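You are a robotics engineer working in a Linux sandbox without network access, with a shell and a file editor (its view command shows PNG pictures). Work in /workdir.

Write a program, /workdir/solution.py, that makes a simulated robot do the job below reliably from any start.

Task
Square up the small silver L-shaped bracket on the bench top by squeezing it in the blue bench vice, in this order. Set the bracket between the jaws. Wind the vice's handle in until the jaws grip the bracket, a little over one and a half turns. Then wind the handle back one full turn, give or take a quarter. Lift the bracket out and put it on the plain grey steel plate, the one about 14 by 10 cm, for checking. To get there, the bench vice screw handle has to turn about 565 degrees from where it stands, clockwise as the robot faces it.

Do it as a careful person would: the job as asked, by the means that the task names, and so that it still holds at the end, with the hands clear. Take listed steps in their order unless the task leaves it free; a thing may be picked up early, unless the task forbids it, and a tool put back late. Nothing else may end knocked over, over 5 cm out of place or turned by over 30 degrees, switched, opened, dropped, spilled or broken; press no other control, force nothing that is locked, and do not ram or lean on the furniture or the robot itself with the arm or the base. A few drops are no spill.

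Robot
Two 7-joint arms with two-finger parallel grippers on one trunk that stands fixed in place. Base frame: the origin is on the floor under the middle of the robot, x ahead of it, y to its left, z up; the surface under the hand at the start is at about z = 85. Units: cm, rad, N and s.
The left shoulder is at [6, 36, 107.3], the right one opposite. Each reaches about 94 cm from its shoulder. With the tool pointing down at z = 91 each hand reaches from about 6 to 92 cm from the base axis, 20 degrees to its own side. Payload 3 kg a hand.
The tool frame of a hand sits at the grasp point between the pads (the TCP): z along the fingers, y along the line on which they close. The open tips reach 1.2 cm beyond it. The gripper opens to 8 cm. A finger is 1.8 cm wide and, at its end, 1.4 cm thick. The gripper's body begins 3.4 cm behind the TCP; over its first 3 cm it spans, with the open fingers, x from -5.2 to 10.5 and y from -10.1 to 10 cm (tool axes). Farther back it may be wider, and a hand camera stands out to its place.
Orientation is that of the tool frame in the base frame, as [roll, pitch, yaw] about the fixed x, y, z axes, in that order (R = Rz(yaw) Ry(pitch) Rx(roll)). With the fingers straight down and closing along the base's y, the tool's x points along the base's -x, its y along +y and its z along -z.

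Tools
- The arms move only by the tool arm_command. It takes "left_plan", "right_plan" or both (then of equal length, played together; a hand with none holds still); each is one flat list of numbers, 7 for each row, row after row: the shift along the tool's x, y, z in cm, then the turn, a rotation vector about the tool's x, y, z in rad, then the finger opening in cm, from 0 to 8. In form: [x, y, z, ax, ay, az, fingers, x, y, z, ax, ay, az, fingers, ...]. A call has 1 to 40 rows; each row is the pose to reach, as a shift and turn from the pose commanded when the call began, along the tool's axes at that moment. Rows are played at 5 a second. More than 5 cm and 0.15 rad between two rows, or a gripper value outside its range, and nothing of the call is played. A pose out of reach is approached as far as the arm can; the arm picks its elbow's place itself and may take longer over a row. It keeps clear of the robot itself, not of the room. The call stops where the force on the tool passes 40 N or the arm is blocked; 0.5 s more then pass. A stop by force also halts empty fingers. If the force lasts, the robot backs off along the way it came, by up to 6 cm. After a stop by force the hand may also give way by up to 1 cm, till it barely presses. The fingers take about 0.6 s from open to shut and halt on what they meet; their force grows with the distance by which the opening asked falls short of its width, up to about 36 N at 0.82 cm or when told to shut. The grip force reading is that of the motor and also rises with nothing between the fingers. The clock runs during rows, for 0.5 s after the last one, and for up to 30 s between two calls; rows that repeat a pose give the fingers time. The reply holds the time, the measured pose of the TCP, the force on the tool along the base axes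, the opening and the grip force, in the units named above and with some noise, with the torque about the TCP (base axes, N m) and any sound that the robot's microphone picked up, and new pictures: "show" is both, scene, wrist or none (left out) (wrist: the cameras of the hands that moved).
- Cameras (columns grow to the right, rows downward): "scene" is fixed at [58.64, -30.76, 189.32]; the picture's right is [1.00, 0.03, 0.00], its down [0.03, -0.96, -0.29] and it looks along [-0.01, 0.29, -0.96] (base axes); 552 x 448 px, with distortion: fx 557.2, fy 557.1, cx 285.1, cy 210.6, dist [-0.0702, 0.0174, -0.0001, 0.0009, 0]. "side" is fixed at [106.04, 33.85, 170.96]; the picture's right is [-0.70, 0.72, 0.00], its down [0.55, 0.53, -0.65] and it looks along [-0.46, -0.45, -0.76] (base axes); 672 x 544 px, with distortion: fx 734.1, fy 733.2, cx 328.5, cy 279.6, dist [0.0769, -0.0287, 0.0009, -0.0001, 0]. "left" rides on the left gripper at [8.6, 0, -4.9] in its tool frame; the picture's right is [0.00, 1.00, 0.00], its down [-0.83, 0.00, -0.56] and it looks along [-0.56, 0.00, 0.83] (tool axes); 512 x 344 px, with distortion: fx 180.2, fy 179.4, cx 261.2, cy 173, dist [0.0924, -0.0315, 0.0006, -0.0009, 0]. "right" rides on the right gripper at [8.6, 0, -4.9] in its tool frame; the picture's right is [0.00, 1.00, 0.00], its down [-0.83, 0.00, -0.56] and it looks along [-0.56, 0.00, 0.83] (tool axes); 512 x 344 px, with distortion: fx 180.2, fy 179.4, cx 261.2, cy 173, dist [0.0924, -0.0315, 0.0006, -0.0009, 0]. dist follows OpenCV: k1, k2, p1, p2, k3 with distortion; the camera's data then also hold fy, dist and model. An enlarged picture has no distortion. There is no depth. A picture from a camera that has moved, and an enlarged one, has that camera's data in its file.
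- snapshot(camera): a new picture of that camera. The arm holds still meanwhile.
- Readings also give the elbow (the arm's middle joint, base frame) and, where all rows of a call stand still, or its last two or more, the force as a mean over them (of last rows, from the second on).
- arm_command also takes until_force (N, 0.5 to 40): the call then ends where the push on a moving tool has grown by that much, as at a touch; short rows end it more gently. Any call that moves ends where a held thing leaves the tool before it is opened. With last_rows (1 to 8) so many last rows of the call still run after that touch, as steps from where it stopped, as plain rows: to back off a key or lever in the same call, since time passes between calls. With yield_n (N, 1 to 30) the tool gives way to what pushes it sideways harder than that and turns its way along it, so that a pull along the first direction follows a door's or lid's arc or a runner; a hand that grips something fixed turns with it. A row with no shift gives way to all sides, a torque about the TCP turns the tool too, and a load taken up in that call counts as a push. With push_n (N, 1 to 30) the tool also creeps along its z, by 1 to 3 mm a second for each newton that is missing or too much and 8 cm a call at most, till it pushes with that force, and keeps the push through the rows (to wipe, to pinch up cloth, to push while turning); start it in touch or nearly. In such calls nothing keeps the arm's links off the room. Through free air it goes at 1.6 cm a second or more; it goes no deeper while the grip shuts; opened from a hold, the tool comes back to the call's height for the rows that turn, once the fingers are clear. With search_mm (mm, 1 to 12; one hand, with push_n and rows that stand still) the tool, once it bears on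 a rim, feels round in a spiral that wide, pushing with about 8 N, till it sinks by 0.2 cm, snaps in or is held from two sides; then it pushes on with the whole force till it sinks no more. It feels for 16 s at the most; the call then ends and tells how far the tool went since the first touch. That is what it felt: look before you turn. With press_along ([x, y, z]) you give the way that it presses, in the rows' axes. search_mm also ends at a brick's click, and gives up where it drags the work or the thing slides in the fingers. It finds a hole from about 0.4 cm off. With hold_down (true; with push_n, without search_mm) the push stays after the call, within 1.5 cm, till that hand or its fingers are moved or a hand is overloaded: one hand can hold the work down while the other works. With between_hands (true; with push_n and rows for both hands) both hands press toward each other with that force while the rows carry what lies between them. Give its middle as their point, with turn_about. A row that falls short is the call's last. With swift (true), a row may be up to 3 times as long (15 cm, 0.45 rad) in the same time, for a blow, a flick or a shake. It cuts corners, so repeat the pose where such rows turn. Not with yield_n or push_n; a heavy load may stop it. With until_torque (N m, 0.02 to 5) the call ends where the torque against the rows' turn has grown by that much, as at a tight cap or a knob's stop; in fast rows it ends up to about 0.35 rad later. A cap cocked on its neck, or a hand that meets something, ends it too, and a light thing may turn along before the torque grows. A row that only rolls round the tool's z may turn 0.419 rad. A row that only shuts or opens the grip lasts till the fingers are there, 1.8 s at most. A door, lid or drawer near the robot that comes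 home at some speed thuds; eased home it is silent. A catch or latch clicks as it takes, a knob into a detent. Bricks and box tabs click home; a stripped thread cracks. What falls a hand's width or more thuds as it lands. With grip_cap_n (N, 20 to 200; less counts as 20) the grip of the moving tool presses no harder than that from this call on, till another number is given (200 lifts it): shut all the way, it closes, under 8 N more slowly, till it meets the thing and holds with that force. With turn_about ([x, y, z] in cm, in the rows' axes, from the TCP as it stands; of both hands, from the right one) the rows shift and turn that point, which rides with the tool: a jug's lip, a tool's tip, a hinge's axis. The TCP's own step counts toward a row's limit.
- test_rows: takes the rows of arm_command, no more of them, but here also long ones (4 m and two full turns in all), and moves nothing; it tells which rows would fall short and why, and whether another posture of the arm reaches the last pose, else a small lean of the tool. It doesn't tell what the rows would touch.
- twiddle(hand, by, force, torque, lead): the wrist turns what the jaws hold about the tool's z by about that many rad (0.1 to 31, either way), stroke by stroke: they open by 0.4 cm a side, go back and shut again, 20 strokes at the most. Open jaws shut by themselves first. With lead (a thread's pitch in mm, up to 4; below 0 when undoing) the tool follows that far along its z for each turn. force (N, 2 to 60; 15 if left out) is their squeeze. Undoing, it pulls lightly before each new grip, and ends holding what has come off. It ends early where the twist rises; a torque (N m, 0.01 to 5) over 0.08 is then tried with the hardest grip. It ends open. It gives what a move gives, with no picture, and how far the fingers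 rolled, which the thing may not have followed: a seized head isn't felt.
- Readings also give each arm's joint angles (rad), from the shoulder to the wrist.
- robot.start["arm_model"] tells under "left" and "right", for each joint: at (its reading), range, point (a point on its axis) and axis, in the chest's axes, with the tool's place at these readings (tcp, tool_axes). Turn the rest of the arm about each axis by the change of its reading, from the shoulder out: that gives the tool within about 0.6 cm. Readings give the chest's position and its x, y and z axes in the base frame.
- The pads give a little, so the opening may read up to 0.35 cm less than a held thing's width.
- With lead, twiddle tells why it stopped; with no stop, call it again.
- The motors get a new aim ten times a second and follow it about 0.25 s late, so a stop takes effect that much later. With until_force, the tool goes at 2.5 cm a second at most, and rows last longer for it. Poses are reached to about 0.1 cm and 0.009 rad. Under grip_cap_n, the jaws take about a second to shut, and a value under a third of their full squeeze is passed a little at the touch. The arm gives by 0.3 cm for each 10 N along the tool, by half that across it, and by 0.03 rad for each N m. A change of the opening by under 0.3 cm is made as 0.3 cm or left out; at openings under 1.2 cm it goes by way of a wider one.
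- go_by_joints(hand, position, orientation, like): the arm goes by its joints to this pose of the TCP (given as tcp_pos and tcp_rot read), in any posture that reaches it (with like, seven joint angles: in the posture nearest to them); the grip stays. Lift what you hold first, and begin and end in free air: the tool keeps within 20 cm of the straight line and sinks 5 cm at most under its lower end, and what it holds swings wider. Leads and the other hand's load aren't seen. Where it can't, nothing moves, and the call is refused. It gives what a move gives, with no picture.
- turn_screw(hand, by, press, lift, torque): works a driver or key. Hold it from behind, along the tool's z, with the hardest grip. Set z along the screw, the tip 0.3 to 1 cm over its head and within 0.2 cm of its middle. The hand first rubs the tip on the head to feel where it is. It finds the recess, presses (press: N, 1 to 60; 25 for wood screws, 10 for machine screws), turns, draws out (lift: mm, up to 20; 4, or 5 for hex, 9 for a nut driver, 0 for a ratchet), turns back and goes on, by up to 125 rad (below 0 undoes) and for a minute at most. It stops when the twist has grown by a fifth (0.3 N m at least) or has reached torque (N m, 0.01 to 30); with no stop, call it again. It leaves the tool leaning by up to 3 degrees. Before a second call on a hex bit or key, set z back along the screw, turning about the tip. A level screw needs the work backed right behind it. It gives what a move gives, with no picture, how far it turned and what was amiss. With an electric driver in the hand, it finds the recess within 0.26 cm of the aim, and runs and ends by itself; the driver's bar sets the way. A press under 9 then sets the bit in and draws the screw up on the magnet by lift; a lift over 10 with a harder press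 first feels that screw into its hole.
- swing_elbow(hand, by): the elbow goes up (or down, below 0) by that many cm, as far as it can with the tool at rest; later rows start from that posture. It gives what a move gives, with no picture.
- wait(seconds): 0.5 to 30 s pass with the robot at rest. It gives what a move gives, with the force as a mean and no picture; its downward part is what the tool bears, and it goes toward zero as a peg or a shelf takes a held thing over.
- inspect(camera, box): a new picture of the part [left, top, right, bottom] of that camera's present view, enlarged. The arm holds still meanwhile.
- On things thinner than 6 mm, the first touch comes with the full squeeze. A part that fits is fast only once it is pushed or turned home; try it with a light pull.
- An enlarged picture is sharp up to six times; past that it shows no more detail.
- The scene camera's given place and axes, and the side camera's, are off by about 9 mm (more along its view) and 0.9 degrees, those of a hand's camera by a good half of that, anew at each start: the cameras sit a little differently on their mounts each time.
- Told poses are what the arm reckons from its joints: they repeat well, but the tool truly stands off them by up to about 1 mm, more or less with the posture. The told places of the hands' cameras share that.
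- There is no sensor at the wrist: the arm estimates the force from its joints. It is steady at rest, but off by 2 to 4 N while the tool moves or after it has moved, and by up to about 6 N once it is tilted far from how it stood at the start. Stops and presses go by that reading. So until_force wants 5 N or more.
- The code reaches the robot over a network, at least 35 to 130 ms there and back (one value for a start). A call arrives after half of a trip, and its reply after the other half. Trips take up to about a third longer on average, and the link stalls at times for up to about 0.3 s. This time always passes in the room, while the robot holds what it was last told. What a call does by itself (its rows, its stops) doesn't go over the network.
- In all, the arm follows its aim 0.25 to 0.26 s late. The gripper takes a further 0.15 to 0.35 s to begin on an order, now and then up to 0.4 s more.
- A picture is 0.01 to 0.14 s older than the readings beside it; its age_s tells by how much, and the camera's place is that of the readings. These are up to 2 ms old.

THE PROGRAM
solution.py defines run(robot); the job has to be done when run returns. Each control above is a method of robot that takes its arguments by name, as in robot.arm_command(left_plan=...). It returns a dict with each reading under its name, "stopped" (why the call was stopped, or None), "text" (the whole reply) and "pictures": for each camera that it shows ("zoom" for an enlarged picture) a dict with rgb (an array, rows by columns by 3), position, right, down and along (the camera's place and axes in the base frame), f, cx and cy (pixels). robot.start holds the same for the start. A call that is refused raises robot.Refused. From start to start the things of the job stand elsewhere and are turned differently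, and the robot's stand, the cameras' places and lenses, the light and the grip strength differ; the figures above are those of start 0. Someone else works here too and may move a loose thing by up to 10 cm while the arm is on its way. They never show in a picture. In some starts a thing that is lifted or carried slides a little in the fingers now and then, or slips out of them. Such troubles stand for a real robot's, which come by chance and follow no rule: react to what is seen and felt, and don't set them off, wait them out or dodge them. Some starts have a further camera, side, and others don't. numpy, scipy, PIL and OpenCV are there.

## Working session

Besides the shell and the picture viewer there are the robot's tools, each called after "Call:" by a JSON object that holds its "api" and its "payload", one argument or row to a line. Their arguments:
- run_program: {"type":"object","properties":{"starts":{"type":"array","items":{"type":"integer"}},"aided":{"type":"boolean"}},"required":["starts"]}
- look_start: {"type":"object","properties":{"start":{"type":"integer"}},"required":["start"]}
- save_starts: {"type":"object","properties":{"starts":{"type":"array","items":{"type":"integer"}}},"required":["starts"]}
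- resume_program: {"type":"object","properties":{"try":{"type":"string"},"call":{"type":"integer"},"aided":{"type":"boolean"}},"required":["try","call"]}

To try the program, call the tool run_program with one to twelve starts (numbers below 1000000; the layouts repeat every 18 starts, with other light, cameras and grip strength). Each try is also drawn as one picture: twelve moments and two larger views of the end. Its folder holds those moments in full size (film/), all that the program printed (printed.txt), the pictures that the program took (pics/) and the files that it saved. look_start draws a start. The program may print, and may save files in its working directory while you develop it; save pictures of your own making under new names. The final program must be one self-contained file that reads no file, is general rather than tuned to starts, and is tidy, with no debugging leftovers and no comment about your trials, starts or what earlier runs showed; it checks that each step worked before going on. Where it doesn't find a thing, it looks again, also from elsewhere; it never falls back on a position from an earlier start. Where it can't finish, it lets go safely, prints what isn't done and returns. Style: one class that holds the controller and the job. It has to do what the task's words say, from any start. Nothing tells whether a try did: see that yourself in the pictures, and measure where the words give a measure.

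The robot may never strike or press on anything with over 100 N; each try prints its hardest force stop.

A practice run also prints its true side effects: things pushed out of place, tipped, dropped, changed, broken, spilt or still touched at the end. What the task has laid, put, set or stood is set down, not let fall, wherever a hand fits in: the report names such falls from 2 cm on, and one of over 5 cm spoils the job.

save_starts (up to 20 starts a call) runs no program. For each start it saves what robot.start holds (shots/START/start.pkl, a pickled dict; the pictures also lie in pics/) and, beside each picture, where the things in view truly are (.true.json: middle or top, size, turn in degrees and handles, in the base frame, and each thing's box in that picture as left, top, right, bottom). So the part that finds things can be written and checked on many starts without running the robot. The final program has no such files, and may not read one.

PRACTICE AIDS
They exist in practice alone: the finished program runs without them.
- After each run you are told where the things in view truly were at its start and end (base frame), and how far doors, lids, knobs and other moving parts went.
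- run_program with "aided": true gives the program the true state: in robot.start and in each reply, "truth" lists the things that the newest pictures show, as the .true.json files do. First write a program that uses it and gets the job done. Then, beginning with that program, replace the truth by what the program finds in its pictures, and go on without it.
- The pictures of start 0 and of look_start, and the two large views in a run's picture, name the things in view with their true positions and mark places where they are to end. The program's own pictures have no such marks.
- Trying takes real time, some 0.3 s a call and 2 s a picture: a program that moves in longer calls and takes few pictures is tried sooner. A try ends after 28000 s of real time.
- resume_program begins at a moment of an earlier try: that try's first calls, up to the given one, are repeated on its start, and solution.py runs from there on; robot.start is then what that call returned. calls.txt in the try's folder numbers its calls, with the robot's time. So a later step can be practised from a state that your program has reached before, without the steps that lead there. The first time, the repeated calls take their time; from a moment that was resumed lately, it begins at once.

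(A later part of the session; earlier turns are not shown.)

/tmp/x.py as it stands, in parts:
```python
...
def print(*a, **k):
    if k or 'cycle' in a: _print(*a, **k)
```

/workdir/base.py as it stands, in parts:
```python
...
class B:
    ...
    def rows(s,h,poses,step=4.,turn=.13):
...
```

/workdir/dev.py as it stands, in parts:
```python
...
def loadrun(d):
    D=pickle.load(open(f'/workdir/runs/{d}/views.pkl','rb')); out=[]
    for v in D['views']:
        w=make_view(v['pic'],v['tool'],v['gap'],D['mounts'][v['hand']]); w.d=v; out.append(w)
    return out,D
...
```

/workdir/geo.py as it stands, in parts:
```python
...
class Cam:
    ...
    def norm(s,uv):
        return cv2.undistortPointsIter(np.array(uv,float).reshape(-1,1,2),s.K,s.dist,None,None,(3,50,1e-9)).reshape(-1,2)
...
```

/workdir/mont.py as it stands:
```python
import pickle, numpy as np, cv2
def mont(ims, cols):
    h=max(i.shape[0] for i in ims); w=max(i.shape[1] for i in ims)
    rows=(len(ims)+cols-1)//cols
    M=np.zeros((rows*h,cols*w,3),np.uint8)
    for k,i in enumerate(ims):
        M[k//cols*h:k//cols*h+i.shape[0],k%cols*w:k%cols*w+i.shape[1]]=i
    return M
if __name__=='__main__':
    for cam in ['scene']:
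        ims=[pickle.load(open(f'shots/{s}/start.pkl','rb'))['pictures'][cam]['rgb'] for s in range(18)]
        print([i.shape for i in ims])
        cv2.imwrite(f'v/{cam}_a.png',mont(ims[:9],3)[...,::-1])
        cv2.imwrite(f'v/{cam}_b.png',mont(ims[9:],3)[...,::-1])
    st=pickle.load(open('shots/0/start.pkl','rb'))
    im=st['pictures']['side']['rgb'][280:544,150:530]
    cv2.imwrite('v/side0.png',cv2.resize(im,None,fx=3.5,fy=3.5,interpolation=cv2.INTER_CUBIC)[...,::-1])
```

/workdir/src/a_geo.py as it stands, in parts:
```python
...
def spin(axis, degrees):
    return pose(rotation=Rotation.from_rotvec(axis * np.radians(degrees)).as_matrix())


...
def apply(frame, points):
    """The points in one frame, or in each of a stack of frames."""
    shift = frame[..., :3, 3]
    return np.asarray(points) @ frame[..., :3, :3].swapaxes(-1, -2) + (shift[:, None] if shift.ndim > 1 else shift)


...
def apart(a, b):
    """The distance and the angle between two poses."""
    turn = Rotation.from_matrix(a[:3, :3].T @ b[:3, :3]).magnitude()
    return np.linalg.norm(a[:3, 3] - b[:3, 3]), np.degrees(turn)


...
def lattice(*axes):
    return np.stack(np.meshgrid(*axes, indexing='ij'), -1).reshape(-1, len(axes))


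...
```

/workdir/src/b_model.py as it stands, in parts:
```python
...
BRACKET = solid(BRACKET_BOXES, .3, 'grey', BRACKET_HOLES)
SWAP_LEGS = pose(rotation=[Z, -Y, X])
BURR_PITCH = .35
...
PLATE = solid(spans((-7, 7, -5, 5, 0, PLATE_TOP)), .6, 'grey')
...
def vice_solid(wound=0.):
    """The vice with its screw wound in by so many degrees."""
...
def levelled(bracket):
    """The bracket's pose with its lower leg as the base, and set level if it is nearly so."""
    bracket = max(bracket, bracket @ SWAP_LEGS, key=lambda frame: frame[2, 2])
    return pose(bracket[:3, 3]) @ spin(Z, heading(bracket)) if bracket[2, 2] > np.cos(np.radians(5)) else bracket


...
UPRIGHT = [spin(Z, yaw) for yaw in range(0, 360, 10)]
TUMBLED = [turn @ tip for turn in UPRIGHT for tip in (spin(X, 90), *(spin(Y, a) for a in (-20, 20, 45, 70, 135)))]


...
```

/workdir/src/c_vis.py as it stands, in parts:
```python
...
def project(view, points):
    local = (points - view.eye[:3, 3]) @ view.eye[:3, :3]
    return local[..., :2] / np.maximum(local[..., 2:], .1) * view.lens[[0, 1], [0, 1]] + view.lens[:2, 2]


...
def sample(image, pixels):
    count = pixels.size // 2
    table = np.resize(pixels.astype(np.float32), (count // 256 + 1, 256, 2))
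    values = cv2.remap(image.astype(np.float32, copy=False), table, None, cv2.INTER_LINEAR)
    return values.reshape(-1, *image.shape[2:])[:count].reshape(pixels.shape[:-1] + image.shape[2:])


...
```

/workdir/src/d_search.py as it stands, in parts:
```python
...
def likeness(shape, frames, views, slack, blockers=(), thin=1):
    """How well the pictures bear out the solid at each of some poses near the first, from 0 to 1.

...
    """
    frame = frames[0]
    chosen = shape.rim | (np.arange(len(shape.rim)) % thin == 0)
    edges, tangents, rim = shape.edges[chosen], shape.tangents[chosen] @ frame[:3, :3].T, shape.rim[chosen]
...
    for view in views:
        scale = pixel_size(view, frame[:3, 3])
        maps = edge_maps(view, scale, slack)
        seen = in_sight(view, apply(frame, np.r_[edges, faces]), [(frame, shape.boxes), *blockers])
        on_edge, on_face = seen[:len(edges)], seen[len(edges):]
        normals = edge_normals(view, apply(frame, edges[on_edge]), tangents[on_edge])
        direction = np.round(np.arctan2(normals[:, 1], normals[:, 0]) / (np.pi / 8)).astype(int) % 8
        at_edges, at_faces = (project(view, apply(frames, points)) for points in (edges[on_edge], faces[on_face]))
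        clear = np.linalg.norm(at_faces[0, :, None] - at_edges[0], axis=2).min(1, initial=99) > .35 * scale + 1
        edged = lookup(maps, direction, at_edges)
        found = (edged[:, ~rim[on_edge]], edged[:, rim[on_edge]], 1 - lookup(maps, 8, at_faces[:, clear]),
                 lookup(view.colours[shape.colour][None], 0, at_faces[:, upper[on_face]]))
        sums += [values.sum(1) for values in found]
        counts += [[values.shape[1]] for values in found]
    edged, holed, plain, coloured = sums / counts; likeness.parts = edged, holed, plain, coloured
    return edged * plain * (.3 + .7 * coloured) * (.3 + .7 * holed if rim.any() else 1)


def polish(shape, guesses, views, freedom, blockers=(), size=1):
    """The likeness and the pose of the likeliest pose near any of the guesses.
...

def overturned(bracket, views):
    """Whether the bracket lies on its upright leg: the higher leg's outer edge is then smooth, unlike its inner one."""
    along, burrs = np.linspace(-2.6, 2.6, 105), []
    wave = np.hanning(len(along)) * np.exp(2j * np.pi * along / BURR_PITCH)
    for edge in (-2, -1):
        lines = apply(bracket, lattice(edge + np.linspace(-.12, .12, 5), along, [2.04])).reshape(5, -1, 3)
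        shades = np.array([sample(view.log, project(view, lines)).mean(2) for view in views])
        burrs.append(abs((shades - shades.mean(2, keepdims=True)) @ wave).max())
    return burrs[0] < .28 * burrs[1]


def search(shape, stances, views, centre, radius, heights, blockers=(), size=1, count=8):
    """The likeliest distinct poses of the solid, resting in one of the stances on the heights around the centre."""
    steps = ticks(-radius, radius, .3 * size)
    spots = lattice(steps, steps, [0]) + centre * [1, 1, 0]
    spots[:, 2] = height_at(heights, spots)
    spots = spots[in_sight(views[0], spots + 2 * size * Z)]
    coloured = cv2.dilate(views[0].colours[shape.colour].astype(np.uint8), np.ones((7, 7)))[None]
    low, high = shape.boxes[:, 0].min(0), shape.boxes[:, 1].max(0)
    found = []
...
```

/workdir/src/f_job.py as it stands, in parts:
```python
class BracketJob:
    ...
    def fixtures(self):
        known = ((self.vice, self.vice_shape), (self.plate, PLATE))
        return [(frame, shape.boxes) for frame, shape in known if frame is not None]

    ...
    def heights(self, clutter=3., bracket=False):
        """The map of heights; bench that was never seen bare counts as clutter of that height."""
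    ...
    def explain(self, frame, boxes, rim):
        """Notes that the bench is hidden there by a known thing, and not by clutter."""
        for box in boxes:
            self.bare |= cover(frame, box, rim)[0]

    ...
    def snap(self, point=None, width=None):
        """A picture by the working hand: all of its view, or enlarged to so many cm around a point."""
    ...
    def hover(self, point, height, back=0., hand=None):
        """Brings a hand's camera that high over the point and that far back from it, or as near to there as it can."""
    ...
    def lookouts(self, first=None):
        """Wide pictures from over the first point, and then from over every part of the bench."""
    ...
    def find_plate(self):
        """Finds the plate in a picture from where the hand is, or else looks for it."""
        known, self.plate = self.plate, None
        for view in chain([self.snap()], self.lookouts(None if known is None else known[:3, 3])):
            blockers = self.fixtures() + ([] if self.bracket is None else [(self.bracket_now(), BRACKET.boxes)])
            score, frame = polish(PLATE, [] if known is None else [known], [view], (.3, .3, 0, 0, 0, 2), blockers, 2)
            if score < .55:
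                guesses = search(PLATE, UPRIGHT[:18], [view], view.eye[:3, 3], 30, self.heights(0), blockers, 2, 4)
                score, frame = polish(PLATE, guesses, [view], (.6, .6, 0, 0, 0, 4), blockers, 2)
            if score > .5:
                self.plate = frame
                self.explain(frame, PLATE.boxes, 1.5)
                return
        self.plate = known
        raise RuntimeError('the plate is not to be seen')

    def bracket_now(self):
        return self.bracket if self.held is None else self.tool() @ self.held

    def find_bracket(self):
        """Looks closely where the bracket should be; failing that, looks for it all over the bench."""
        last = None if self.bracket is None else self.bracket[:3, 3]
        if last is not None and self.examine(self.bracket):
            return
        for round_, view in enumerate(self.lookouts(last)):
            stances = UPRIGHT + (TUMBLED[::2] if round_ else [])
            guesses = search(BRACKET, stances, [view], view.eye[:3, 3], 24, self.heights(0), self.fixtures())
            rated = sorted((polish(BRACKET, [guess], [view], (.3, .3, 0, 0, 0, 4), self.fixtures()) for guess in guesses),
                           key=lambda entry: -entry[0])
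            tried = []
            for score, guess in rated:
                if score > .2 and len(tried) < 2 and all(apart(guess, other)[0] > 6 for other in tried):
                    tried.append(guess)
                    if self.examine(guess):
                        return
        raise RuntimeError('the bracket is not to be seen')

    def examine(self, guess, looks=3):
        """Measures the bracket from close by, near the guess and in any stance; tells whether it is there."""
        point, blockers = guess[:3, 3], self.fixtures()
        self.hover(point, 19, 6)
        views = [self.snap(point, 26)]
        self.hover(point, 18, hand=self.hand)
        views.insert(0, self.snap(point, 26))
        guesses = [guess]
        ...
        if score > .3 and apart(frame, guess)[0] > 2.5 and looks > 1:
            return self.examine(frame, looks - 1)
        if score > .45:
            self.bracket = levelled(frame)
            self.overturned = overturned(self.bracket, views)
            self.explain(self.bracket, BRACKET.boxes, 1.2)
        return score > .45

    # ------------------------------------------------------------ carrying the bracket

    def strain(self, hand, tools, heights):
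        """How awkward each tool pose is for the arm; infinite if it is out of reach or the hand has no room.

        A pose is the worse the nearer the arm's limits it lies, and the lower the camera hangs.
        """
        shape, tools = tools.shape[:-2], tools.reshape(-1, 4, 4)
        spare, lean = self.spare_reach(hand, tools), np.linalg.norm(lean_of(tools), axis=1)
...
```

```bash
cd /workdir; python3 - <<'E'
def sub(f,a,b):
    s=open(f).read(); assert s.count(a)==1,(f,a,s.count(a)); open(f,'w').write(s.replace(a,b))
f='src/d_search.py'
sub(f,"; likeness.parts = edged, holed, plain, coloured","")
s=open(f).read()
a=s.index("def overturned("); b=s.index("def search(")
s=s[:a]+'''def burrs(bracket, views):
    """How toothed the bracket's tip edges look: the upright leg's outer and inner one, then the base's."""
    along = np.linspace(-2.6, 2.6, 105)
    wave = np.hanning(len(along)) * np.exp(2j * np.pi * along / BURR_PITCH) * 4 / len(along)
    strips = [lattice(edge + np.linspace(-.12, .12, 5), along, [2.04]) for edge in (-2, -1)]
    lines = np.array([apply(leg, strip) for leg in (bracket, bracket @ SWAP_LEGS) for strip in strips])
    shades = np.array([sample(view.log, project(view, lines)).mean(2) for view in views]).reshape(-1, 4, 5, len(along))
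    return abs((shades - shades.mean(3, keepdims=True)) @ wave).max((0, 2))


'''+s[b:]
open(f,'w').write(s)
sub('src/b_model.py',"""TUMBLED = [turn @ tip for turn in UPRIGHT for tip in (spin(X, 90), *(spin(Y, a) for a in (-20, 20, 45, 70, 135)))]
""","""TUMBLED = [turn @ spin(X, 90) for turn in UPRIGHT] + [turn @ spin(Y, 135) for turn in UPRIGHT[:18]]
PROPPED = [turn @ spin(Y, tilt) for turn in UPRIGHT for tilt in (-20, 20, 45, 70, 100)]
""")
f='src/f_job.py'
s=open(f).read()
a=s.index("        for round_, view in enumerate(self.lookouts(last)):"); b=s.index("    # ------------------------------------------------------------ carrying the bracket")
s=s[:a]+'''        blockers = self.fixtures()
        for view in self.lookouts(last):
            tried = []
            for stances in (UPRIGHT, TUMBLED):
                guesses = search(BRACKET, stances, [view], view.eye[:3, 3], 24, self.heights(0), blockers)
                rated = [polish(BRACKET, [guess], [view], (.3, .3, .1, 1, 1, 4), blockers) for guess in guesses]
                for score, guess in sorted(rated, key=lambda entry: -entry[0])[:3]:
                    if score > .2 and all(apart(guess, other)[0] > 6 for other in tried):
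                        tried.append(guess)
                        if self.examine(guess):
                            return
        raise RuntimeError('the bracket is not to be seen')

    def examine(self, guess, looks=3):
        """Measures the bracket from close by, near the guess and in any stance; tells whether it is there."""
        point, blockers = guess[:3, 3], self.fixtures()
        self.hover(point, 19, 6)
        views = [self.snap(point, 26)]
        self.hover(point, 18, hand=self.hand)
        views.insert(0, self.snap(point, 26))
        guesses = [guess]
        for stances in ([], UPRIGHT, TUMBLED, PROPPED):
            if stances:
                guesses += search(BRACKET, stances, views, point, 11, self.heights(0), blockers)
            score, frame = polish(BRACKET, guesses, views, (.3, .3, .3, 5, 5, 5), blockers)
            guesses, frame = [frame], levelled(frame)
            outer, inner, other_outer, other_inner = burrs(frame, views)
            toothed = max(outer, inner, other_outer, other_inner) > .05
            if score > (.52 if toothed else .62):
                break
        if score < .3 or apply(frame, BRACKET.edges)[:, 2].min() < self.bench - .7:
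            return False
        if apart(frame, guess)[0] > 2.5 and looks > 1:
            return self.examine(frame, looks - 1)
        if score < (.35 if toothed else .53):
            return False
        self.bracket, self.overturned = frame, outer < .28 * max(inner, other_outer)
        self.explain(frame, BRACKET.boxes, 1.2)
        return True

'''+s[b:]
open(f,'w').write(s)
E
cat > t25.py <<'E'
from dev import *
for run in ('018_start4','018_start3','017_start2','011_start12','016_start2','010_start7','010_start5'):
    W,D=loadrun(run); rows=[]
    for i,v in enumerate(W[:-1]):
        if 'fits' in v.d and 'fits' in W[i+1].d and v.d['fits'][-1][0]=='br' and v.d['fits'][-1][1]==W[i+1].d['fits'][-1][1]:
            t=W[i+1].d['truth'].get('rough bracket'); f=levelled(v.d['fits'][-1][2])
            if t is None: continue
            bl=[(v.d['vice'],vice_solid().boxes),(v.d['plate'],PLATE.boxes)]
            s=likeness(BRACKET,f[None],[W[i+1],v],.1,bl)[0]
            b=burrs(f,W[i:i+2])
            rows.append((np.linalg.norm(f[:3,3]-t[0])<.6,t[2],i,s,b,b[0]<.28*max(b[1:3])))
    for key in sorted({(r[0],r[1] if r[0] else 0,r[5] if r[0] else 0) for r in rows}):
        R=[r for r in rows if (r[0],r[1] if r[0] else 0,r[5] if r[0] else 0)==key]
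        B=np.array([r[4] for r in R])
        print(run,'TRUE ' if key[0] else 'false','tilt',key[1],'over',key[2],len(R),'score %.2f-%.2f'%(min(r[3] for r in R),max(r[3] for r in R)),'maxburr %.2f-%.2f'%(B.max(1).min(),B.max(1).max()),'ratio %.2f-%.2f'%((B[:,0]/B[:,1:3].max(1)).min(),(B[:,0]/B[:,1:3].max(1)).max()))
E
python3 t25.py 2>&1 | grep -v Warn
```

```text
  print(run,'TRUE ' if key[0] else 'false','tilt',key[1],'over',key[2],len(R),'score %.2f-%.2f'%(min(r[3] for r in R),max(r[3] for r in R)),'maxburr %.2f-%.2f'%(B.max(1).min(),B.max(1).max()),'ratio %.2f-%.2f'%((B[:,0]/B[:,1:3].max(1)).min(),(B[:,0]/B[:,1:3].max(1)).max()))
018_start4 false tilt 0 over 0 7 score 0.18-0.52 maxburr 0.02-0.21 ratio 0.00-0.83
018_start4 TRUE  tilt 0 over False 9 score 0.65-0.78 maxburr 0.44-0.63 ratio 0.82-1.15
018_start4 TRUE  tilt 15 over False 1 score 0.64-0.64 maxburr 0.62-0.62 ratio 0.88-0.88
018_start4 TRUE  tilt 90 over True 30 score 0.57-0.81 maxburr 0.28-0.53 ratio 0.01-0.07
018_start4 TRUE  tilt 135 over True 3 score 0.60-0.61 maxburr 0.23-0.30 ratio 0.04-0.06
018_start3 false tilt 0 over 0 42 score 0.19-0.45 maxburr 0.00-0.26 ratio 0.00-inf
018_start3 TRUE  tilt 0 over False 7 score 0.62-0.77 maxburr 0.28-0.53 ratio 0.72-1.01
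018_start3 TRUE  tilt 90 over False 1 score 0.68-0.68 maxburr 0.00-0.00 ratio 0.75-0.75
018_start3 TRUE  tilt 90 over True 1 score 0.64-0.64 maxburr 0.00-0.00 ratio 0.26-0.26
018_start3 TRUE  tilt 119 over False 2 score 0.53-0.55 maxburr 0.06-0.07 ratio 3.27-4.40
018_start3 TRUE  tilt 135 over False 2 score 0.44-0.49 maxburr 0.20-0.21 ratio 9.32-11.87
018_start3 TRUE  tilt 135 over True 6 score 0.51-0.53 maxburr 0.09-0.20 ratio 0.03-0.14
017_start2 TRUE  tilt 0 over False 30 score 0.55-0.78 maxburr 0.19-0.50 ratio 0.60-1.29
017_start2 TRUE  tilt 90 over True 5 score 0.47-0.67 maxburr 0.05-0.18 ratio 0.03-0.18
011_start12 TRUE  tilt 0 over False 7 score 0.56-0.78 maxburr 0.43-0.52 ratio 0.66-1.90
016_start2 TRUE  tilt 0 over False 1 score 0.62-0.62 maxburr 0.32-0.32 ratio 0.76-0.76
016_start2 TRUE  tilt 90 over True 14 score 0.61-0.65 maxburr 0.16-0.23 ratio 0.02-0.10
010_start7 TRUE  tilt 0 over False 7 score 0.57-0.71 maxburr 0.29-0.41 ratio 0.77-0.89
010_start5 TRUE  tilt 0 over False 6 score 0.62-0.79 maxburr 0.36-0.49 ratio 0.71-0.95
```

```bash
cd /workdir && ls && wc -l src/* && cat mk.sh && cat src/a_geo.py src/b_model.py
```

```text
B.npy
D6.pkl
base.py
cal.py
dev.py
dl.npy
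dr.sh
drops.py
geo.py
hook.py
lg.sh
mk.sh
mont.py
pics
resume.py
runs
shots
solution.py
src
start0
summ.py
t1.py
t10.py
t11.py
t12.py
t13.py
t14.py
t15.py
t16.py
t17.py
t18.py
t19.py
t2.py
t20.py
t21.py
t22.py
t23.py
t24.py
t25.py
t3.py
t4.py
t5.py
t6.py
t7.py
t8.py
t9.py
v
vw.py
  101 src/a_geo.py
  102 src/b_model.py
  167 src/c_vis.py
  113 src/d_search.py
   28 src/e_arm.py
  655 src/f_job.py
 1166 total
#!/bin/bash
# mk.sh dev [extra.py] | final
cd /workdir; cat src/*.py > solution.py
if [ "$1" = dev ]; then cat hook.py >> solution.py; [ -n "$2" ] && cat $2 >> solution.py; fi
python3 -c "import ast;ast.parse(open('solution.py').read())"; wc -l solution.py
"""Square up an L-shaped bracket in a bench vice and lay it on the steel plate.

Lengths are in cm, angles in degrees, and poses are 4 x 4 matrices in the base frame.
"""
from itertools import chain
from types import SimpleNamespace as Record

import cv2
import numpy as np
from scipy.optimize import least_squares
from scipy.spatial.transform import Rotation

X, Y, Z = np.eye(3)


# ---------------------------------------------------------------- poses and solids

def pose(position=(0, 0, 0), rotation=np.eye(3)):
    result = np.tile(np.eye(4), np.shape(position)[:-1] + (1, 1))
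    result[..., :3, :3], result[..., :3, 3] = rotation, position
    return result


def spin(axis, degrees):
    return pose(rotation=Rotation.from_rotvec(axis * np.radians(degrees)).as_matrix())


def nudge(change):
    """The pose for a shift and a rotation vector, or a stack of poses for rows of them."""
    return pose(change[..., :3], Rotation.from_rotvec(change[..., 3:], degrees=True).as_matrix())


def apply(frame, points):
    """The points in one frame, or in each of a stack of frames."""
    shift = frame[..., :3, 3]
    return np.asarray(points) @ frame[..., :3, :3].swapaxes(-1, -2) + (shift[:, None] if shift.ndim > 1 else shift)


def unit(vectors):
    return vectors / (np.linalg.norm(vectors, axis=-1, keepdims=True) + 1e-9)


def apart(a, b):
    """The distance and the angle between two poses."""
    turn = Rotation.from_matrix(a[:3, :3].T @ b[:3, :3]).magnitude()
    return np.linalg.norm(a[:3, 3] - b[:3, 3]), np.degrees(turn)


def heading(frame):
    return np.degrees(np.arctan2(frame[1, 0], frame[0, 0]))


def spans(*rows):
    """Boxes as their low and high corners, from rows of x0, x1, y0, y1, z0, z1."""
    return np.array(rows, float).reshape(-1, 3, 2).swapaxes(1, 2)


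def ticks(low, high, step):
    count = max(1, round((high - low) / step))
    return low + (np.arange(count) + .5) * (high - low) / count


def lattice(*axes):
    return np.stack(np.meshgrid(*axes, indexing='ij'), -1).reshape(-1, len(axes))


def inside(boxes, points):
    points = points[..., None, :]
    return ((points > boxes[:, 0]) & (points < boxes[:, 1])).all(-1).any(-1)


def screened(boxes, points, eye):
    """Which points a box hides from the eye."""
    way = unit(eye - points)
    way = np.where(abs(way) < 1e-9, 1e-9, way)[:, None, None]
    hits = (boxes - points[:, None, None]) / way
    enter, leave = hits.min(2).max(2), hits.max(2).min(2)
    return (leave > np.maximum(enter, 0) + .03).any(1)


def solid(boxes, step, colour=None, holes=()):
    """A solid made of boxes, with points along its edges and hole rims, and over its faces."""
    edges, faces = [], []
    for box in boxes:
        for k in range(3):
            i, j = (k + 1) % 3, (k + 2) % 3
            axis, u, v = np.eye(3)[[k, i, j]]
            points = lattice(ticks(*box[:, k], step), box[:, i], box[:, j]) @ [axis, u, v]
            filled = sum(inside(boxes, points + .01 * (a * u + b * v)) * 1 for a in (-1, 1) for b in (-1, 1))
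            edges += [[*point, *axis] for point in points[filled % 2 == 1]]
            for level, normal in zip(box[:, k], (-axis, axis)):
                points = lattice([level], ticks(*box[:, i], 1.5 * step), ticks(*box[:, j], 1.5 * step)) @ [axis, u, v]
                faces += [[*point, *normal] for point in points[~inside(boxes, points + .01 * normal)]]
    shuffle = np.random.default_rng(0).permutation
    edges, faces, straight = shuffle(edges), shuffle(faces), len(edges)
    for centre, axis, radius in holes:
        rim = np.array([spin(axis, a)[:3, :3] @ np.roll(axis, 1) for a in range(0, 360, 45)])
        edges = np.r_[edges, np.c_[centre + radius * rim, np.cross(axis, rim)]]
    return Record(boxes=boxes, edges=edges[:, :3], tangents=edges[:, 3:], rim=np.arange(len(edges)) >= straight,
                  faces=faces[:, :3], normals=faces[:, 3:], colour=colour)


# ---------------------------------------------------------------- the things of the job

# The bracket's frame: origin in its middle, x from the upright leg to the tip of the base, y along its length.
# The legs are alike in shape, but only the upright one has a toothed burr along its outer edge too.
BRACKET_BOXES = spans((-1, 2, -3, 3, -2, -1), (-2, -1, -3, 3, -2, 2))
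BRACKET_HOLES = [(np.array(centre), axis, .33) for y in (-1.68, 1.68) for face in (-2, -1)
                 for centre, axis in (((.62, y, face), Z), ((face, y, .62), X))]
BRACKET = solid(BRACKET_BOXES, .3, 'grey', BRACKET_HOLES)
SWAP_LEGS = pose(rotation=[Z, -Y, X])
BURR_PITCH = .35

# The plate's frame: origin in the middle of its underside, x along its long side.
PLATE_TOP = 1.2
PLATE = solid(spans((-7, 7, -5, 5, 0, PLATE_TOP)), .6, 'grey')

# The vice's frame: origin on the bench under the middle of the fixed jaw's face, x the way the jaw closes.
JAW_GAP, JAW_TOP, SEAT_TOP, SCREW_PITCH = 4.7, 11.4, 10.25, .4
SEAT = np.array([-2.5, -.15, SEAT_TOP + 2])
SCREW_AXIS = np.array([-29.7, 0, 9.5])
CRANK_RADIUS, KNOB_WIDTH = 5.5, 2.1
GRIP_ANGLE = 565
SWIVEL_BOXES = spans((-14, 1.5, -11.2, 11.2, 0, 2))

# The knob's frame: origin in its thickest part, x along it toward the vice, z outward from the screw.
CRANK_BOXES = spans((-2, 4.7, -1.05, 1.05, -1.05, 1.05), (4.7, 6.7, -1, 1, -6.5, 1))
CRANK_POINTS = np.r_[lattice([-1.2, -.4, .4, 1.2], [-.8, 0, .8], [-.4, .4]), lattice([2.5, 3.5], [-.5, .5], [-.2, .2]),
                     lattice([5.3, 6.1], [-.6, .6], np.arange(-5, 1))]


def vice_solid(wound=0.):
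    """The vice with its screw wound in by so many degrees."""
    jaw = wound / 360 * SCREW_PITCH - JAW_GAP
    return solid(spans(
        (0, .66, -7.45, 7.45, 8, JAW_TOP), (.66, 5.76, -7.4, 7.4, 7.55, 11.35),
        (jaw - .72, jaw, -7.45, 7.45, 8, JAW_TOP), (jaw - 5.95, jaw - .72, -7.4, 7.4, 7.7, 11.25),
        (-3.46, -2.64, -7.47, 7.47, 7.7, SEAT_TOP), (-1, -.15, -7.47, 7.47, 7.7, SEAT_TOP),
        (-1.35, -.05, 3.35, 4.5, SEAT_TOP, 11.25), (-21, -18.55, -2.8, 2.8, 7.55, 10.9),
        (-21, 5.05, -7, 7, 3.5, 7.55), (-19.4, 6.8, -9.6, 9.6, 2, 3.5), (-13, 0, -6, 6, 0, 2)), .6, 'blue')


def knob_frame(vice, angle):
    """The frame of the handle's knob, with the crank so many degrees clockwise from straight up."""
    return vice @ pose(SCREW_AXIS) @ spin(X, angle) @ pose(CRANK_RADIUS * Z)


def hand_boxes(gap):
    """The fingers and the part of the hand's body that its own camera sees, in the tool frame."""
    half = gap / 2
    finger = [(-1., 1., half - .05, half + 1.5, -1., 1.25), (-1.1, 1.1, half + .2, half + 2.2, -2.2, -.7),
              (-1.3, 1.3, half + .5, half + 3.3, -4., -1.9)]
    return spans(*finger, *[(a, b, -d, -c, e, f) for a, b, c, d, e, f in finger], (-5.2, 2.5, -16, 16, -12, -3.4))


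def levelled(bracket):
    """The bracket's pose with its lower leg as the base, and set level if it is nearly so."""
    bracket = max(bracket, bracket @ SWAP_LEGS, key=lambda frame: frame[2, 2])
    return pose(bracket[:3, 3]) @ spin(Z, heading(bracket)) if bracket[2, 2] > np.cos(np.radians(5)) else bracket


def grasp_table():
    """The ways to hold the bracket: the tool's poses in its frame, and the widths held."""
    by_ends = [pose(point) @ spin(Y, angle) @ spin(Z, flip) for point in ((-1.5, 0, .85), (-1.3, 0, -1.3))
               for angle in np.arange(0, 360, 7.5) for flip in (0, 180)]
    by_leg = [pose((-1.5, y, .85)) @ spin(X, angle) @ spin(Z, flip) for y in (-2.3, 0, 2.3)
              for angle in range(70, 291, 10) for flip in (90, -90)]
    grasps, widths = np.array(by_ends + by_leg), np.repeat([6., 1.], [len(by_ends), len(by_leg)])
    free = (apply(np.linalg.inv(grasps), BRACKET.edges)[..., 2] > -3.1).all(1)
    return np.r_[grasps[free], SWAP_LEGS @ grasps[free]], np.tile(widths[free], 2)


GRASPS, GRASP_WIDTHS = grasp_table()
GRASP_COSTS = 1.5 * (GRASP_WIDTHS < 2) + .3 * abs(GRASPS[:, 1, 3])
SKEWS = np.arange(-60, 61, 10)
OPEN_HAND = spans((-1.2, 1.2, 3.7, 8, -4, 1.5), (-1.2, 1.2, -8, -3.7, -4, 1.5), (-2.5, 2.5, -11, 11, -12, -3.1))
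HAND_POINTS = np.r_[
    lattice([-.95, .95], [-5.4, -4, -2.5, -1, 1, 2.5, 4, 5.4], [1.25]), lattice([-1.2, 1.2], [-6.5, 6.5], [-1.5]),
    lattice([-2.3, 2.3], np.linspace(-10, 10, 15), [-3.2]), lattice([0], [-10.2, 10.2], [-3.2, -7, -11]),
    lattice([-3, 3], [-10.5, 10.5], np.linspace(-4.5, -12, 6)), lattice([-3.5, 3.5], [-9, -6, 6, 9], [-12, -15.5]),
    lattice([-5.3, 7, 10.7], [-2.3, 0, 2.3], [-3.8, -8.3]), lattice([-5, 5], [-3, 0, 3], [-12, -16, -20])]
UPRIGHT = [spin(Z, yaw) for yaw in range(0, 360, 10)]
TUMBLED = [turn @ spin(X, 90) for turn in UPRIGHT] + [turn @ spin(Y, 135) for turn in UPRIGHT[:18]]
PROPPED = [turn @ spin(Y, tilt) for turn in UPRIGHT for tilt in (-20, 20, 45, 70, 100)]


# ---------------------------------------------------------------- the map of heights

MAP_CORNER, MAP_CELL, MAP_SHAPE = np.array([10., -80.]), .25, (480, 640)


def height_at(heights, points):
    rows, columns = (np.clip((points[..., k] - MAP_CORNER[k]) / MAP_CELL + .5, 0, MAP_SHAPE[k] - 1).astype(int)
                     for k in (0, 1))
    return heights[rows, columns]


def cover(frame, box, rim=0.):
    """The map's cells under a box and within a rim around it, and the height of its top."""
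    corners = apply(frame, lattice(*(box + [[-rim], [rim]]).T))
    outline = cv2.convexHull(np.round((corners[:, :2] - MAP_CORNER)[:, ::-1] / MAP_CELL).astype(np.int32))
    return cv2.fillConvexPoly(np.zeros(MAP_SHAPE, np.uint8), outline, 1) > 0, corners[:, 2].max()
```

```bash
cd /workdir && cat src/c_vis.py
```

```text
# ---------------------------------------------------------------- pictures

def make_view(picture, tool, gap, mount):
    """A picture without distortion, with its camera's pose corrected by the mount's error."""
    lens = np.array([[picture['f'], 0, picture['cx']], [0, picture.get('fy', picture['f']), picture['cy']], [0, 0, 1]])
    rgb = np.ascontiguousarray(picture['rgb'], np.uint8)
    rgb, valid = (cv2.undistort(image, lens, np.array(picture.get('dist', [0] * 5), float))
                  for image in (rgb, np.ones(rgb.shape[:2], np.float32)))
    axes = np.stack([picture[name] for name in ('right', 'down', 'along')], 1)
    told = pose(picture['position'], Rotation.from_matrix(axes).as_matrix())
    smooth = cv2.GaussianBlur(rgb.astype(np.float32), (0, 0), .8) + 10
    red, green, blue = smooth.transpose(2, 0, 1)
    colours = dict(green=(green > 1.22 * red) & (green > 1.03 * blue),
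                   blue=(blue > 1.3 * red) & (blue > 1.12 * green),
                   grey=(smooth.max(2) < 1.25 * smooth.min(2)) & (green > 45))
    return Record(rgb=rgb, log=np.log(smooth), colours=colours, lens=lens, told=told, eye=told @ mount,
                  valid=cv2.erode(valid, np.ones((9, 9)), borderValue=0), hand=(tool, hand_boxes(gap)), maps={})


def project(view, points):
    local = (points - view.eye[:3, 3]) @ view.eye[:3, :3]
    return local[..., :2] / np.maximum(local[..., 2:], .1) * view.lens[[0, 1], [0, 1]] + view.lens[:2, 2]


def onto_level(view, pixels, height):
    """Where the rays through the pixels meet a level plane."""
    rays = np.c_[pixels, np.ones(len(pixels))] @ np.linalg.inv(view.lens).T @ view.eye[:3, :3].T
    return view.eye[:3, 3] + rays * (height - view.eye[2, 3]) / np.minimum(rays[:, 2:], -1e-3)


def sample(image, pixels):
    count = pixels.size // 2
    table = np.resize(pixels.astype(np.float32), (count // 256 + 1, 256, 2))
    values = cv2.remap(image.astype(np.float32, copy=False), table, None, cv2.INTER_LINEAR)
    return values.reshape(-1, *image.shape[2:])[:count].reshape(pixels.shape[:-1] + image.shape[2:])


def pixel_size(view, points):
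    """Pixels per cm at the points."""
    return view.lens[0, 0] / np.maximum((points - view.eye[:3, 3]) @ view.eye[:3, 2], 1)


def in_sight(view, points, blockers=()):
    """Which points lie in the picture, hidden neither by the hand nor by the (frame, boxes) given."""
    seen = sample(view.valid, project(view, points)) > .99
    for frame, boxes in [view.hand, *blockers]:
        back = np.linalg.inv(frame)
        seen &= ~screened(boxes, apply(back, points), apply(back, view.eye[:3, 3]))
    return seen


def edge_normals(view, points, tangents):
    way = unit(project(view, points + .05 * tangents) - project(view, points))
    return np.c_[-way[:, 1], way[:, 0]]


def match_edges(view, shape, frame, reach, blockers):
    """For each edge point in sight, the picture's edge within reach across it, and how clear that is."""
    points = apply(frame, shape.edges)
    index = np.flatnonzero(in_sight(view, points, [(frame, shape.boxes), *blockers]))
    if not len(index):
        return None
    points = points[index]
    normals = edge_normals(view, points, shape.tangents[index] @ frame[:3, :3].T)
    pixels, scale = project(view, points), pixel_size(view, points)
    steps = np.linspace(-1, 1, 25)
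    width = np.maximum(reach * scale, 2.)
    line = pixels[:, None] + normals[:, None] * (width[:, None] * steps)[..., None]
    along = (normals[:, ::-1] * [1, -1] * .1 * scale[:, None])[:, None]
    across = (normals * np.maximum(.05 * scale, .8)[:, None])[:, None]
    rise = sum(sample(view.log, line + k * along + across) - sample(view.log, line + k * along - across)
               for k in (-1, 0, 1)) / 3
    rise = np.linalg.norm(rise, axis=2)
    peak = (rise[:, 1:-1] >= rise[:, :-2]) & (rise[:, 1:-1] >= rise[:, 2:])
    best = 1 + (peak * rise[:, 1:-1] / (rise[:, 1:-1] + .4) * np.exp(-steps[1:-1] ** 2)).argmax(1)
    rows = np.arange(len(index))
    before, top, after = rise[rows, best - 1], rise[rows, best], rise[rows, best + 1]
    offset = width * (steps[best] + np.clip((after - before) / (4 * top - 2 * after - 2 * before + 1e-6), -.5, .5) / 12)
    return Record(view=view, points=shape.edges[index], normals=normals, scale=scale,
                  target=(pixels * normals).sum(1) + offset, weight=peak.any(1) * top ** 2 / (top ** 2 + .15 ** 2))


def misfit(match, frame):
    pixels = project(match.view, apply(frame, match.points))
    return ((pixels * match.normals).sum(1) - match.target) / match.scale


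def fit(shape, frame, views, freedom, reaches=(.6, .4, .25, .15), blockers=()):
    """Draws the solid's edges onto the pictures' edges; freedom is how far each of its six ways may give."""
    change, freedom = np.zeros(6), np.array(freedom)
    for reach in reaches:
        matches = [match_edges(view, shape, frame @ nudge(change * freedom), reach, blockers) for view in views]
        matches = [match for match in matches if match]

        def residuals(trial):
            moved = frame @ nudge(trial * freedom)
            errors = [(misfit(match, moved) * 4 / reach, match.weight) for match in matches]
            return np.concatenate([np.sign(e) * np.sqrt(w * np.log1p(e * e)) * reach for e, w in errors] + [trial])
        change = least_squares(residuals, change, max_nfev=8, ftol=1e-3).x
    return frame @ nudge(change * freedom)


def bench_texture(view, grid, height, scale):
    """The bench top's mottling as seen from straight above, and where the picture shows bare bench."""
    pixels = project(view, np.dstack([grid, np.full(grid.shape[:2], height)]))
    bare = cv2.erode(view.colours['green'].astype(np.uint8), np.ones((5, 5)), borderValue=0)
    bare = (sample(bare, pixels) > .99).astype(np.float32)
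    shade = sample(view.log, pixels).mean(2) * bare
    fine, coarse = (cv2.GaussianBlur(shade, (0, 0), size * scale) / (cv2.GaussianBlur(bare, (0, 0), size * scale) + 1e-3)
                    for size in (.22, 1.))
    return np.clip(fine - coarse, -.06, .06) * bare, bare


def match_patches(first, second, half, reach):
    """Pairs of grid cells at which two bench textures show the same patch."""
    pairs, edge = [], half + reach
    for u, v in lattice(*(np.arange(edge, size - edge - 1, half) for size in first[0].shape)):
        patch = np.s_[u - half:u + half + 1, v - half:v + half + 1]
        if min(first[1][patch].mean(), second[1][patch].mean()) < .85:
            continue
        likeness = cv2.matchTemplate(second[0][u - edge:u + edge + 1, v - edge:v + edge + 1], first[0][patch],
                                     cv2.TM_CCOEFF_NORMED)
        a, b = np.unravel_index(likeness.argmax(), likeness.shape)
        if likeness[a, b] > .4 and 0 < min(a, b) and max(a, b) < 2 * reach:
            before, after = likeness[[a - 1, a], [b, b - 1]], likeness[[a + 1, a], [b, b + 1]]
            fraction = (after - before) / (4 * likeness[a, b] - 2 * after - 2 * before + 1e-9)
            pairs.append([(u, v), np.array([u + a - reach, v + b - reach]) + fraction])
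    return np.array(pairs).reshape(-1, 2, 2)


def calibrate(groups, height, scale=5):
    """Finds each hand camera's mount error and the bench's height, so that all views of the bench agree.

    Returns the mounts, the height and, for each camera, the count of patches that agree.
    """
    corner = np.array([40., -55.])
    cells = [np.arange(size * scale) / scale for size in (70, 110)]
    grid = corner + lattice(*cells).reshape(len(cells[0]), -1, 2)
    views = [(k, view) for k, group in enumerate(groups) for view in group]
    spread = np.array([.6] * 6 * len(groups) + [3.])

    def adopt(trial):
        mounts = [nudge(change) for change in (trial * spread)[:-1].reshape(-1, 6)]
        for k, view in views:
            view.eye = view.told @ mounts[k]
        return mounts, height + trial[-1] * spread[-1]

    def errors(trial):
        level = adopt(trial)[1]
        return [(onto_level(a, at_a, level) - onto_level(b, at_b, level))[:, :2] for _, a, at_a, b, at_b in links]

    state = np.zeros(len(spread))
    for reach, noise in ((3.5, .3), (1., .1), (.6, .05)):
        level = adopt(state)[1]
        textures = [bench_texture(view, grid, level, scale) for _, view in views]
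        links = []
        for i, (k, a) in enumerate(views):
            for j, (m, b) in enumerate(views[:i]):
                pairs = match_patches(textures[i], textures[j], int(3.5 * scale), int(reach * scale))
                spots = np.dstack([corner + pairs / scale, np.full(pairs.shape[:2], level)])
                links.append(({k, m}, a, project(a, spots[:, 0]), b, project(b, spots[:, 1])))
        state = least_squares(lambda trial: np.r_[np.concatenate(errors(trial)).ravel() / noise, trial / 2],
                              state, loss='cauchy').x
    agreed = [(np.linalg.norm(error, axis=1) < .15).sum() for error in errors(state)]
    return (*adopt(state), [sum(n for n, link in zip(agreed, links) if k in link[0]) for k in range(len(groups))])
```

```bash
cd /workdir && cat src/d_search.py src/e_arm.py
```

```text
def edge_maps(view, scale, slack):
    """How much each pixel looks like an edge, for eight directions (widened by slack) and for any direction."""
    key = round(np.log(scale) * 3), slack
    if key not in view.maps:
        blur = max(.07 * scale, .4)
        image = cv2.GaussianBlur(view.log, (0, 0), blur)
        du, dv = (cv2.Sobel(image, cv2.CV_32F, *order) * (np.hypot(blur, 1.2) / 3.2) for order in ((1, 0), (0, 1)))
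        uu, uv, vv = (du * du).sum(2), (du * dv).sum(2), (dv * dv).sum(2)
        disc = cv2.getStructuringElement(cv2.MORPH_ELLIPSE, (2 * round(slack * scale) + 1,) * 2)
        layers = []
        for angle in np.arange(8) * np.pi / 4:
            power = np.maximum((uu - vv) * np.float32(np.cos(angle)) + 2 * uv * np.float32(np.sin(angle)), 0)
            layers.append(cv2.GaussianBlur(cv2.dilate(power / (power + .15), disc), (0, 0), slack * scale / 2 + .3))
        view.maps[key] = np.stack(layers + [(uu + vv) / (uu + vv + .1)])
    return view.maps[key]


def lookup(layers, layer, pixels):
    columns, rows = (np.clip(pixels[..., k] + .5, 0, layers.shape[2 - k] - 1).astype(int) for k in (0, 1))
    return layers[layer, rows, columns]


def likeness(shape, frames, views, slack, blockers=(), thin=1):
    """How well the pictures bear out the solid at each of some poses near the first, from 0 to 1.

    Its edges and hole rims are to lie on edges, its faces to be free of edges, and its level faces to have its colour.
    """
    frame = frames[0]
    chosen = shape.rim | (np.arange(len(shape.rim)) % thin == 0)
    edges, tangents, rim = shape.edges[chosen], shape.tangents[chosen] @ frame[:3, :3].T, shape.rim[chosen]
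    faces, upper = shape.faces[::thin], shape.normals[::thin] @ frame[2, :3] > .9
    sums, counts = np.tile([[0.], [.3], [.7], [.8]], len(frames)), np.ones((4, 1))
    for view in views:
        scale = pixel_size(view, frame[:3, 3])
        maps = edge_maps(view, scale, slack)
        seen = in_sight(view, apply(frame, np.r_[edges, faces]), [(frame, shape.boxes), *blockers])
        on_edge, on_face = seen[:len(edges)], seen[len(edges):]
        normals = edge_normals(view, apply(frame, edges[on_edge]), tangents[on_edge])
        direction = np.round(np.arctan2(normals[:, 1], normals[:, 0]) / (np.pi / 8)).astype(int) % 8
        at_edges, at_faces = (project(view, apply(frames, points)) for points in (edges[on_edge], faces[on_face]))
        clear = np.linalg.norm(at_faces[0, :, None] - at_edges[0], axis=2).min(1, initial=99) > .35 * scale + 1
        edged = lookup(maps, direction, at_edges)
        found = (edged[:, ~rim[on_edge]], edged[:, rim[on_edge]], 1 - lookup(maps, 8, at_faces[:, clear]),
                 lookup(view.colours[shape.colour][None], 0, at_faces[:, upper[on_face]]))
        sums += [values.sum(1) for values in found]
        counts += [[values.shape[1]] for values in found]
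    edged, holed, plain, coloured = sums / counts
    return edged * plain * (.3 + .7 * coloured) * (.3 + .7 * holed if rim.any() else 1)


def polish(shape, guesses, views, freedom, blockers=(), size=1):
    """The likeness and the pose of the likeliest pose near any of the guesses.

    freedom is how far each of the pose's six ways may give; size makes the work coarser, for larger things.
    """
    dice, best = np.random.default_rng(0), (0., None)
    for guess in guesses:
        frame = guess
        for width, slack in ((1, .3), (.7, .2), (.5, .2), (.35, .1), (.2, .1), (.1, .1)):
            changes = dice.normal(size=(200, 6)) * freedom * width * (np.arange(200) > 0)[:, None]
            scores = likeness(shape, frame @ nudge(changes), views, slack * size, blockers, 2 * size)
            frame = frame @ nudge(changes[scores.argsort()[-4:]].mean(0))
        for start in (guess, frame):
            frame = fit(shape, start, views, freedom, np.array([.25, .15, .12]) * size, blockers)
            score = likeness(shape, frame[None], views, .1 * size, blockers)[0]
            if score >= best[0]:
                best = score, frame
    return best


def burrs(bracket, views):
    """How toothed the bracket's tip edges look: the upright leg's outer and inner one, then the base's."""
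    along = np.linspace(-2.6, 2.6, 105)
    wave = np.hanning(len(along)) * np.exp(2j * np.pi * along / BURR_PITCH) * 4 / len(along)
    strips = [lattice(edge + np.linspace(-.12, .12, 5), along, [2.04]) for edge in (-2, -1)]
    lines = np.array([apply(leg, strip) for leg in (bracket, bracket @ SWAP_LEGS) for strip in strips])
    shades = np.array([sample(view.log, project(view, lines)).mean(2) for view in views]).reshape(-1, 4, 5, len(along))
    return abs((shades - shades.mean(3, keepdims=True)) @ wave).max((0, 2))


def search(shape, stances, views, centre, radius, heights, blockers=(), size=1, count=8):
    """The likeliest distinct poses of the solid, resting in one of the stances on the heights around the centre."""
    steps = ticks(-radius, radius, .3 * size)
    spots = lattice(steps, steps, [0]) + centre * [1, 1, 0]
    spots[:, 2] = height_at(heights, spots)
    spots = spots[in_sight(views[0], spots + 2 * size * Z)]
    coloured = cv2.dilate(views[0].colours[shape.colour].astype(np.uint8), np.ones((7, 7)))[None]
    low, high = shape.boxes[:, 0].min(0), shape.boxes[:, 1].max(0)
    found = []
    for stance in stances:
        points = apply(stance, shape.faces)
        upper = points[shape.normals @ stance[2, :3] > .9][:8] - points[:, 2].min() * Z
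        near = np.ones(len(spots), bool)
        for group in (upper[:2], upper[2:]) if len(upper) > 2 else ():
            pixels = project(views[0], spots[near, None] + group)
            near[near] = lookup(coloured, 0, pixels).mean(1) >= .5
        feet = apply(stance, np.clip(shape.faces[:120], low + .35, high - .35))
        places = spots[near]
        places[:, 2] = (height_at(heights, places[:, None] + feet) - feet[:, 2]).max(1)
        places[:, 2] += feet[:, 2].min() - apply(stance, shape.edges)[:, 2].min()
        tiles = np.floor(places / (5 * size)) @ [1, 1e3, 1e6]
        for tile in np.unique(tiles):
            group = places[tiles == tile]
            frames = pose(group[np.linalg.norm(group - group.mean(0), axis=1).argsort()]) @ stance
            scores = likeness(shape, frames, views, .3 * size, blockers, 3 * size)
            found.append((scores.max(), frames[scores.argmax()]))
    best = []
    for _, frame in sorted(found, key=lambda entry: -entry[0]):
        if len(best) < count and not any(np.less(apart(frame, other), (size, 15)).all() for other in best):
            best.append(frame)
    return best


# ---------------------------------------------------------------- the arms

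SIDES = {'left': 1, 'right': -1}
FINGERS_DOWN = spin(X, 180)
ARM_LENGTH, WRIST_BEHIND, WRIST_ASIDE = 71.9, 20.7, 8.8
FOREARM_POINTS = np.array([(x, y, -np.sqrt(7 ** 2 - y ** 2 - min(x, 0) ** 2))
                           for x in np.arange(-2.5, 26, 2.5) for y in range(-6, 7, 2)])


def leaning(position, lean, yaw):
    """A tool pose with the camera on the side of the yaw, and the fingers leaning from straight down to that side."""
    return pose(position) @ spin(Z, yaw) @ spin(Y, -lean) @ FINGERS_DOWN


def lean_of(tools):
    """The rotation vectors that tip straight down onto the tools' z."""
    fingers = tools[..., :3, 2]
    return unit(np.cross(-Z, fingers)) * np.degrees(np.arccos(np.clip(-fingers[..., 2:], -1, 1)))


def yaw_of(tools):
    return np.degrees(np.arctan2(tools[..., 1, 0] + tools[..., 0, 1], tools[..., 0, 0] - tools[..., 1, 1]))


def nearest_turn(angle, to):
    return to + (angle - to + 180) % 360 - 180
```

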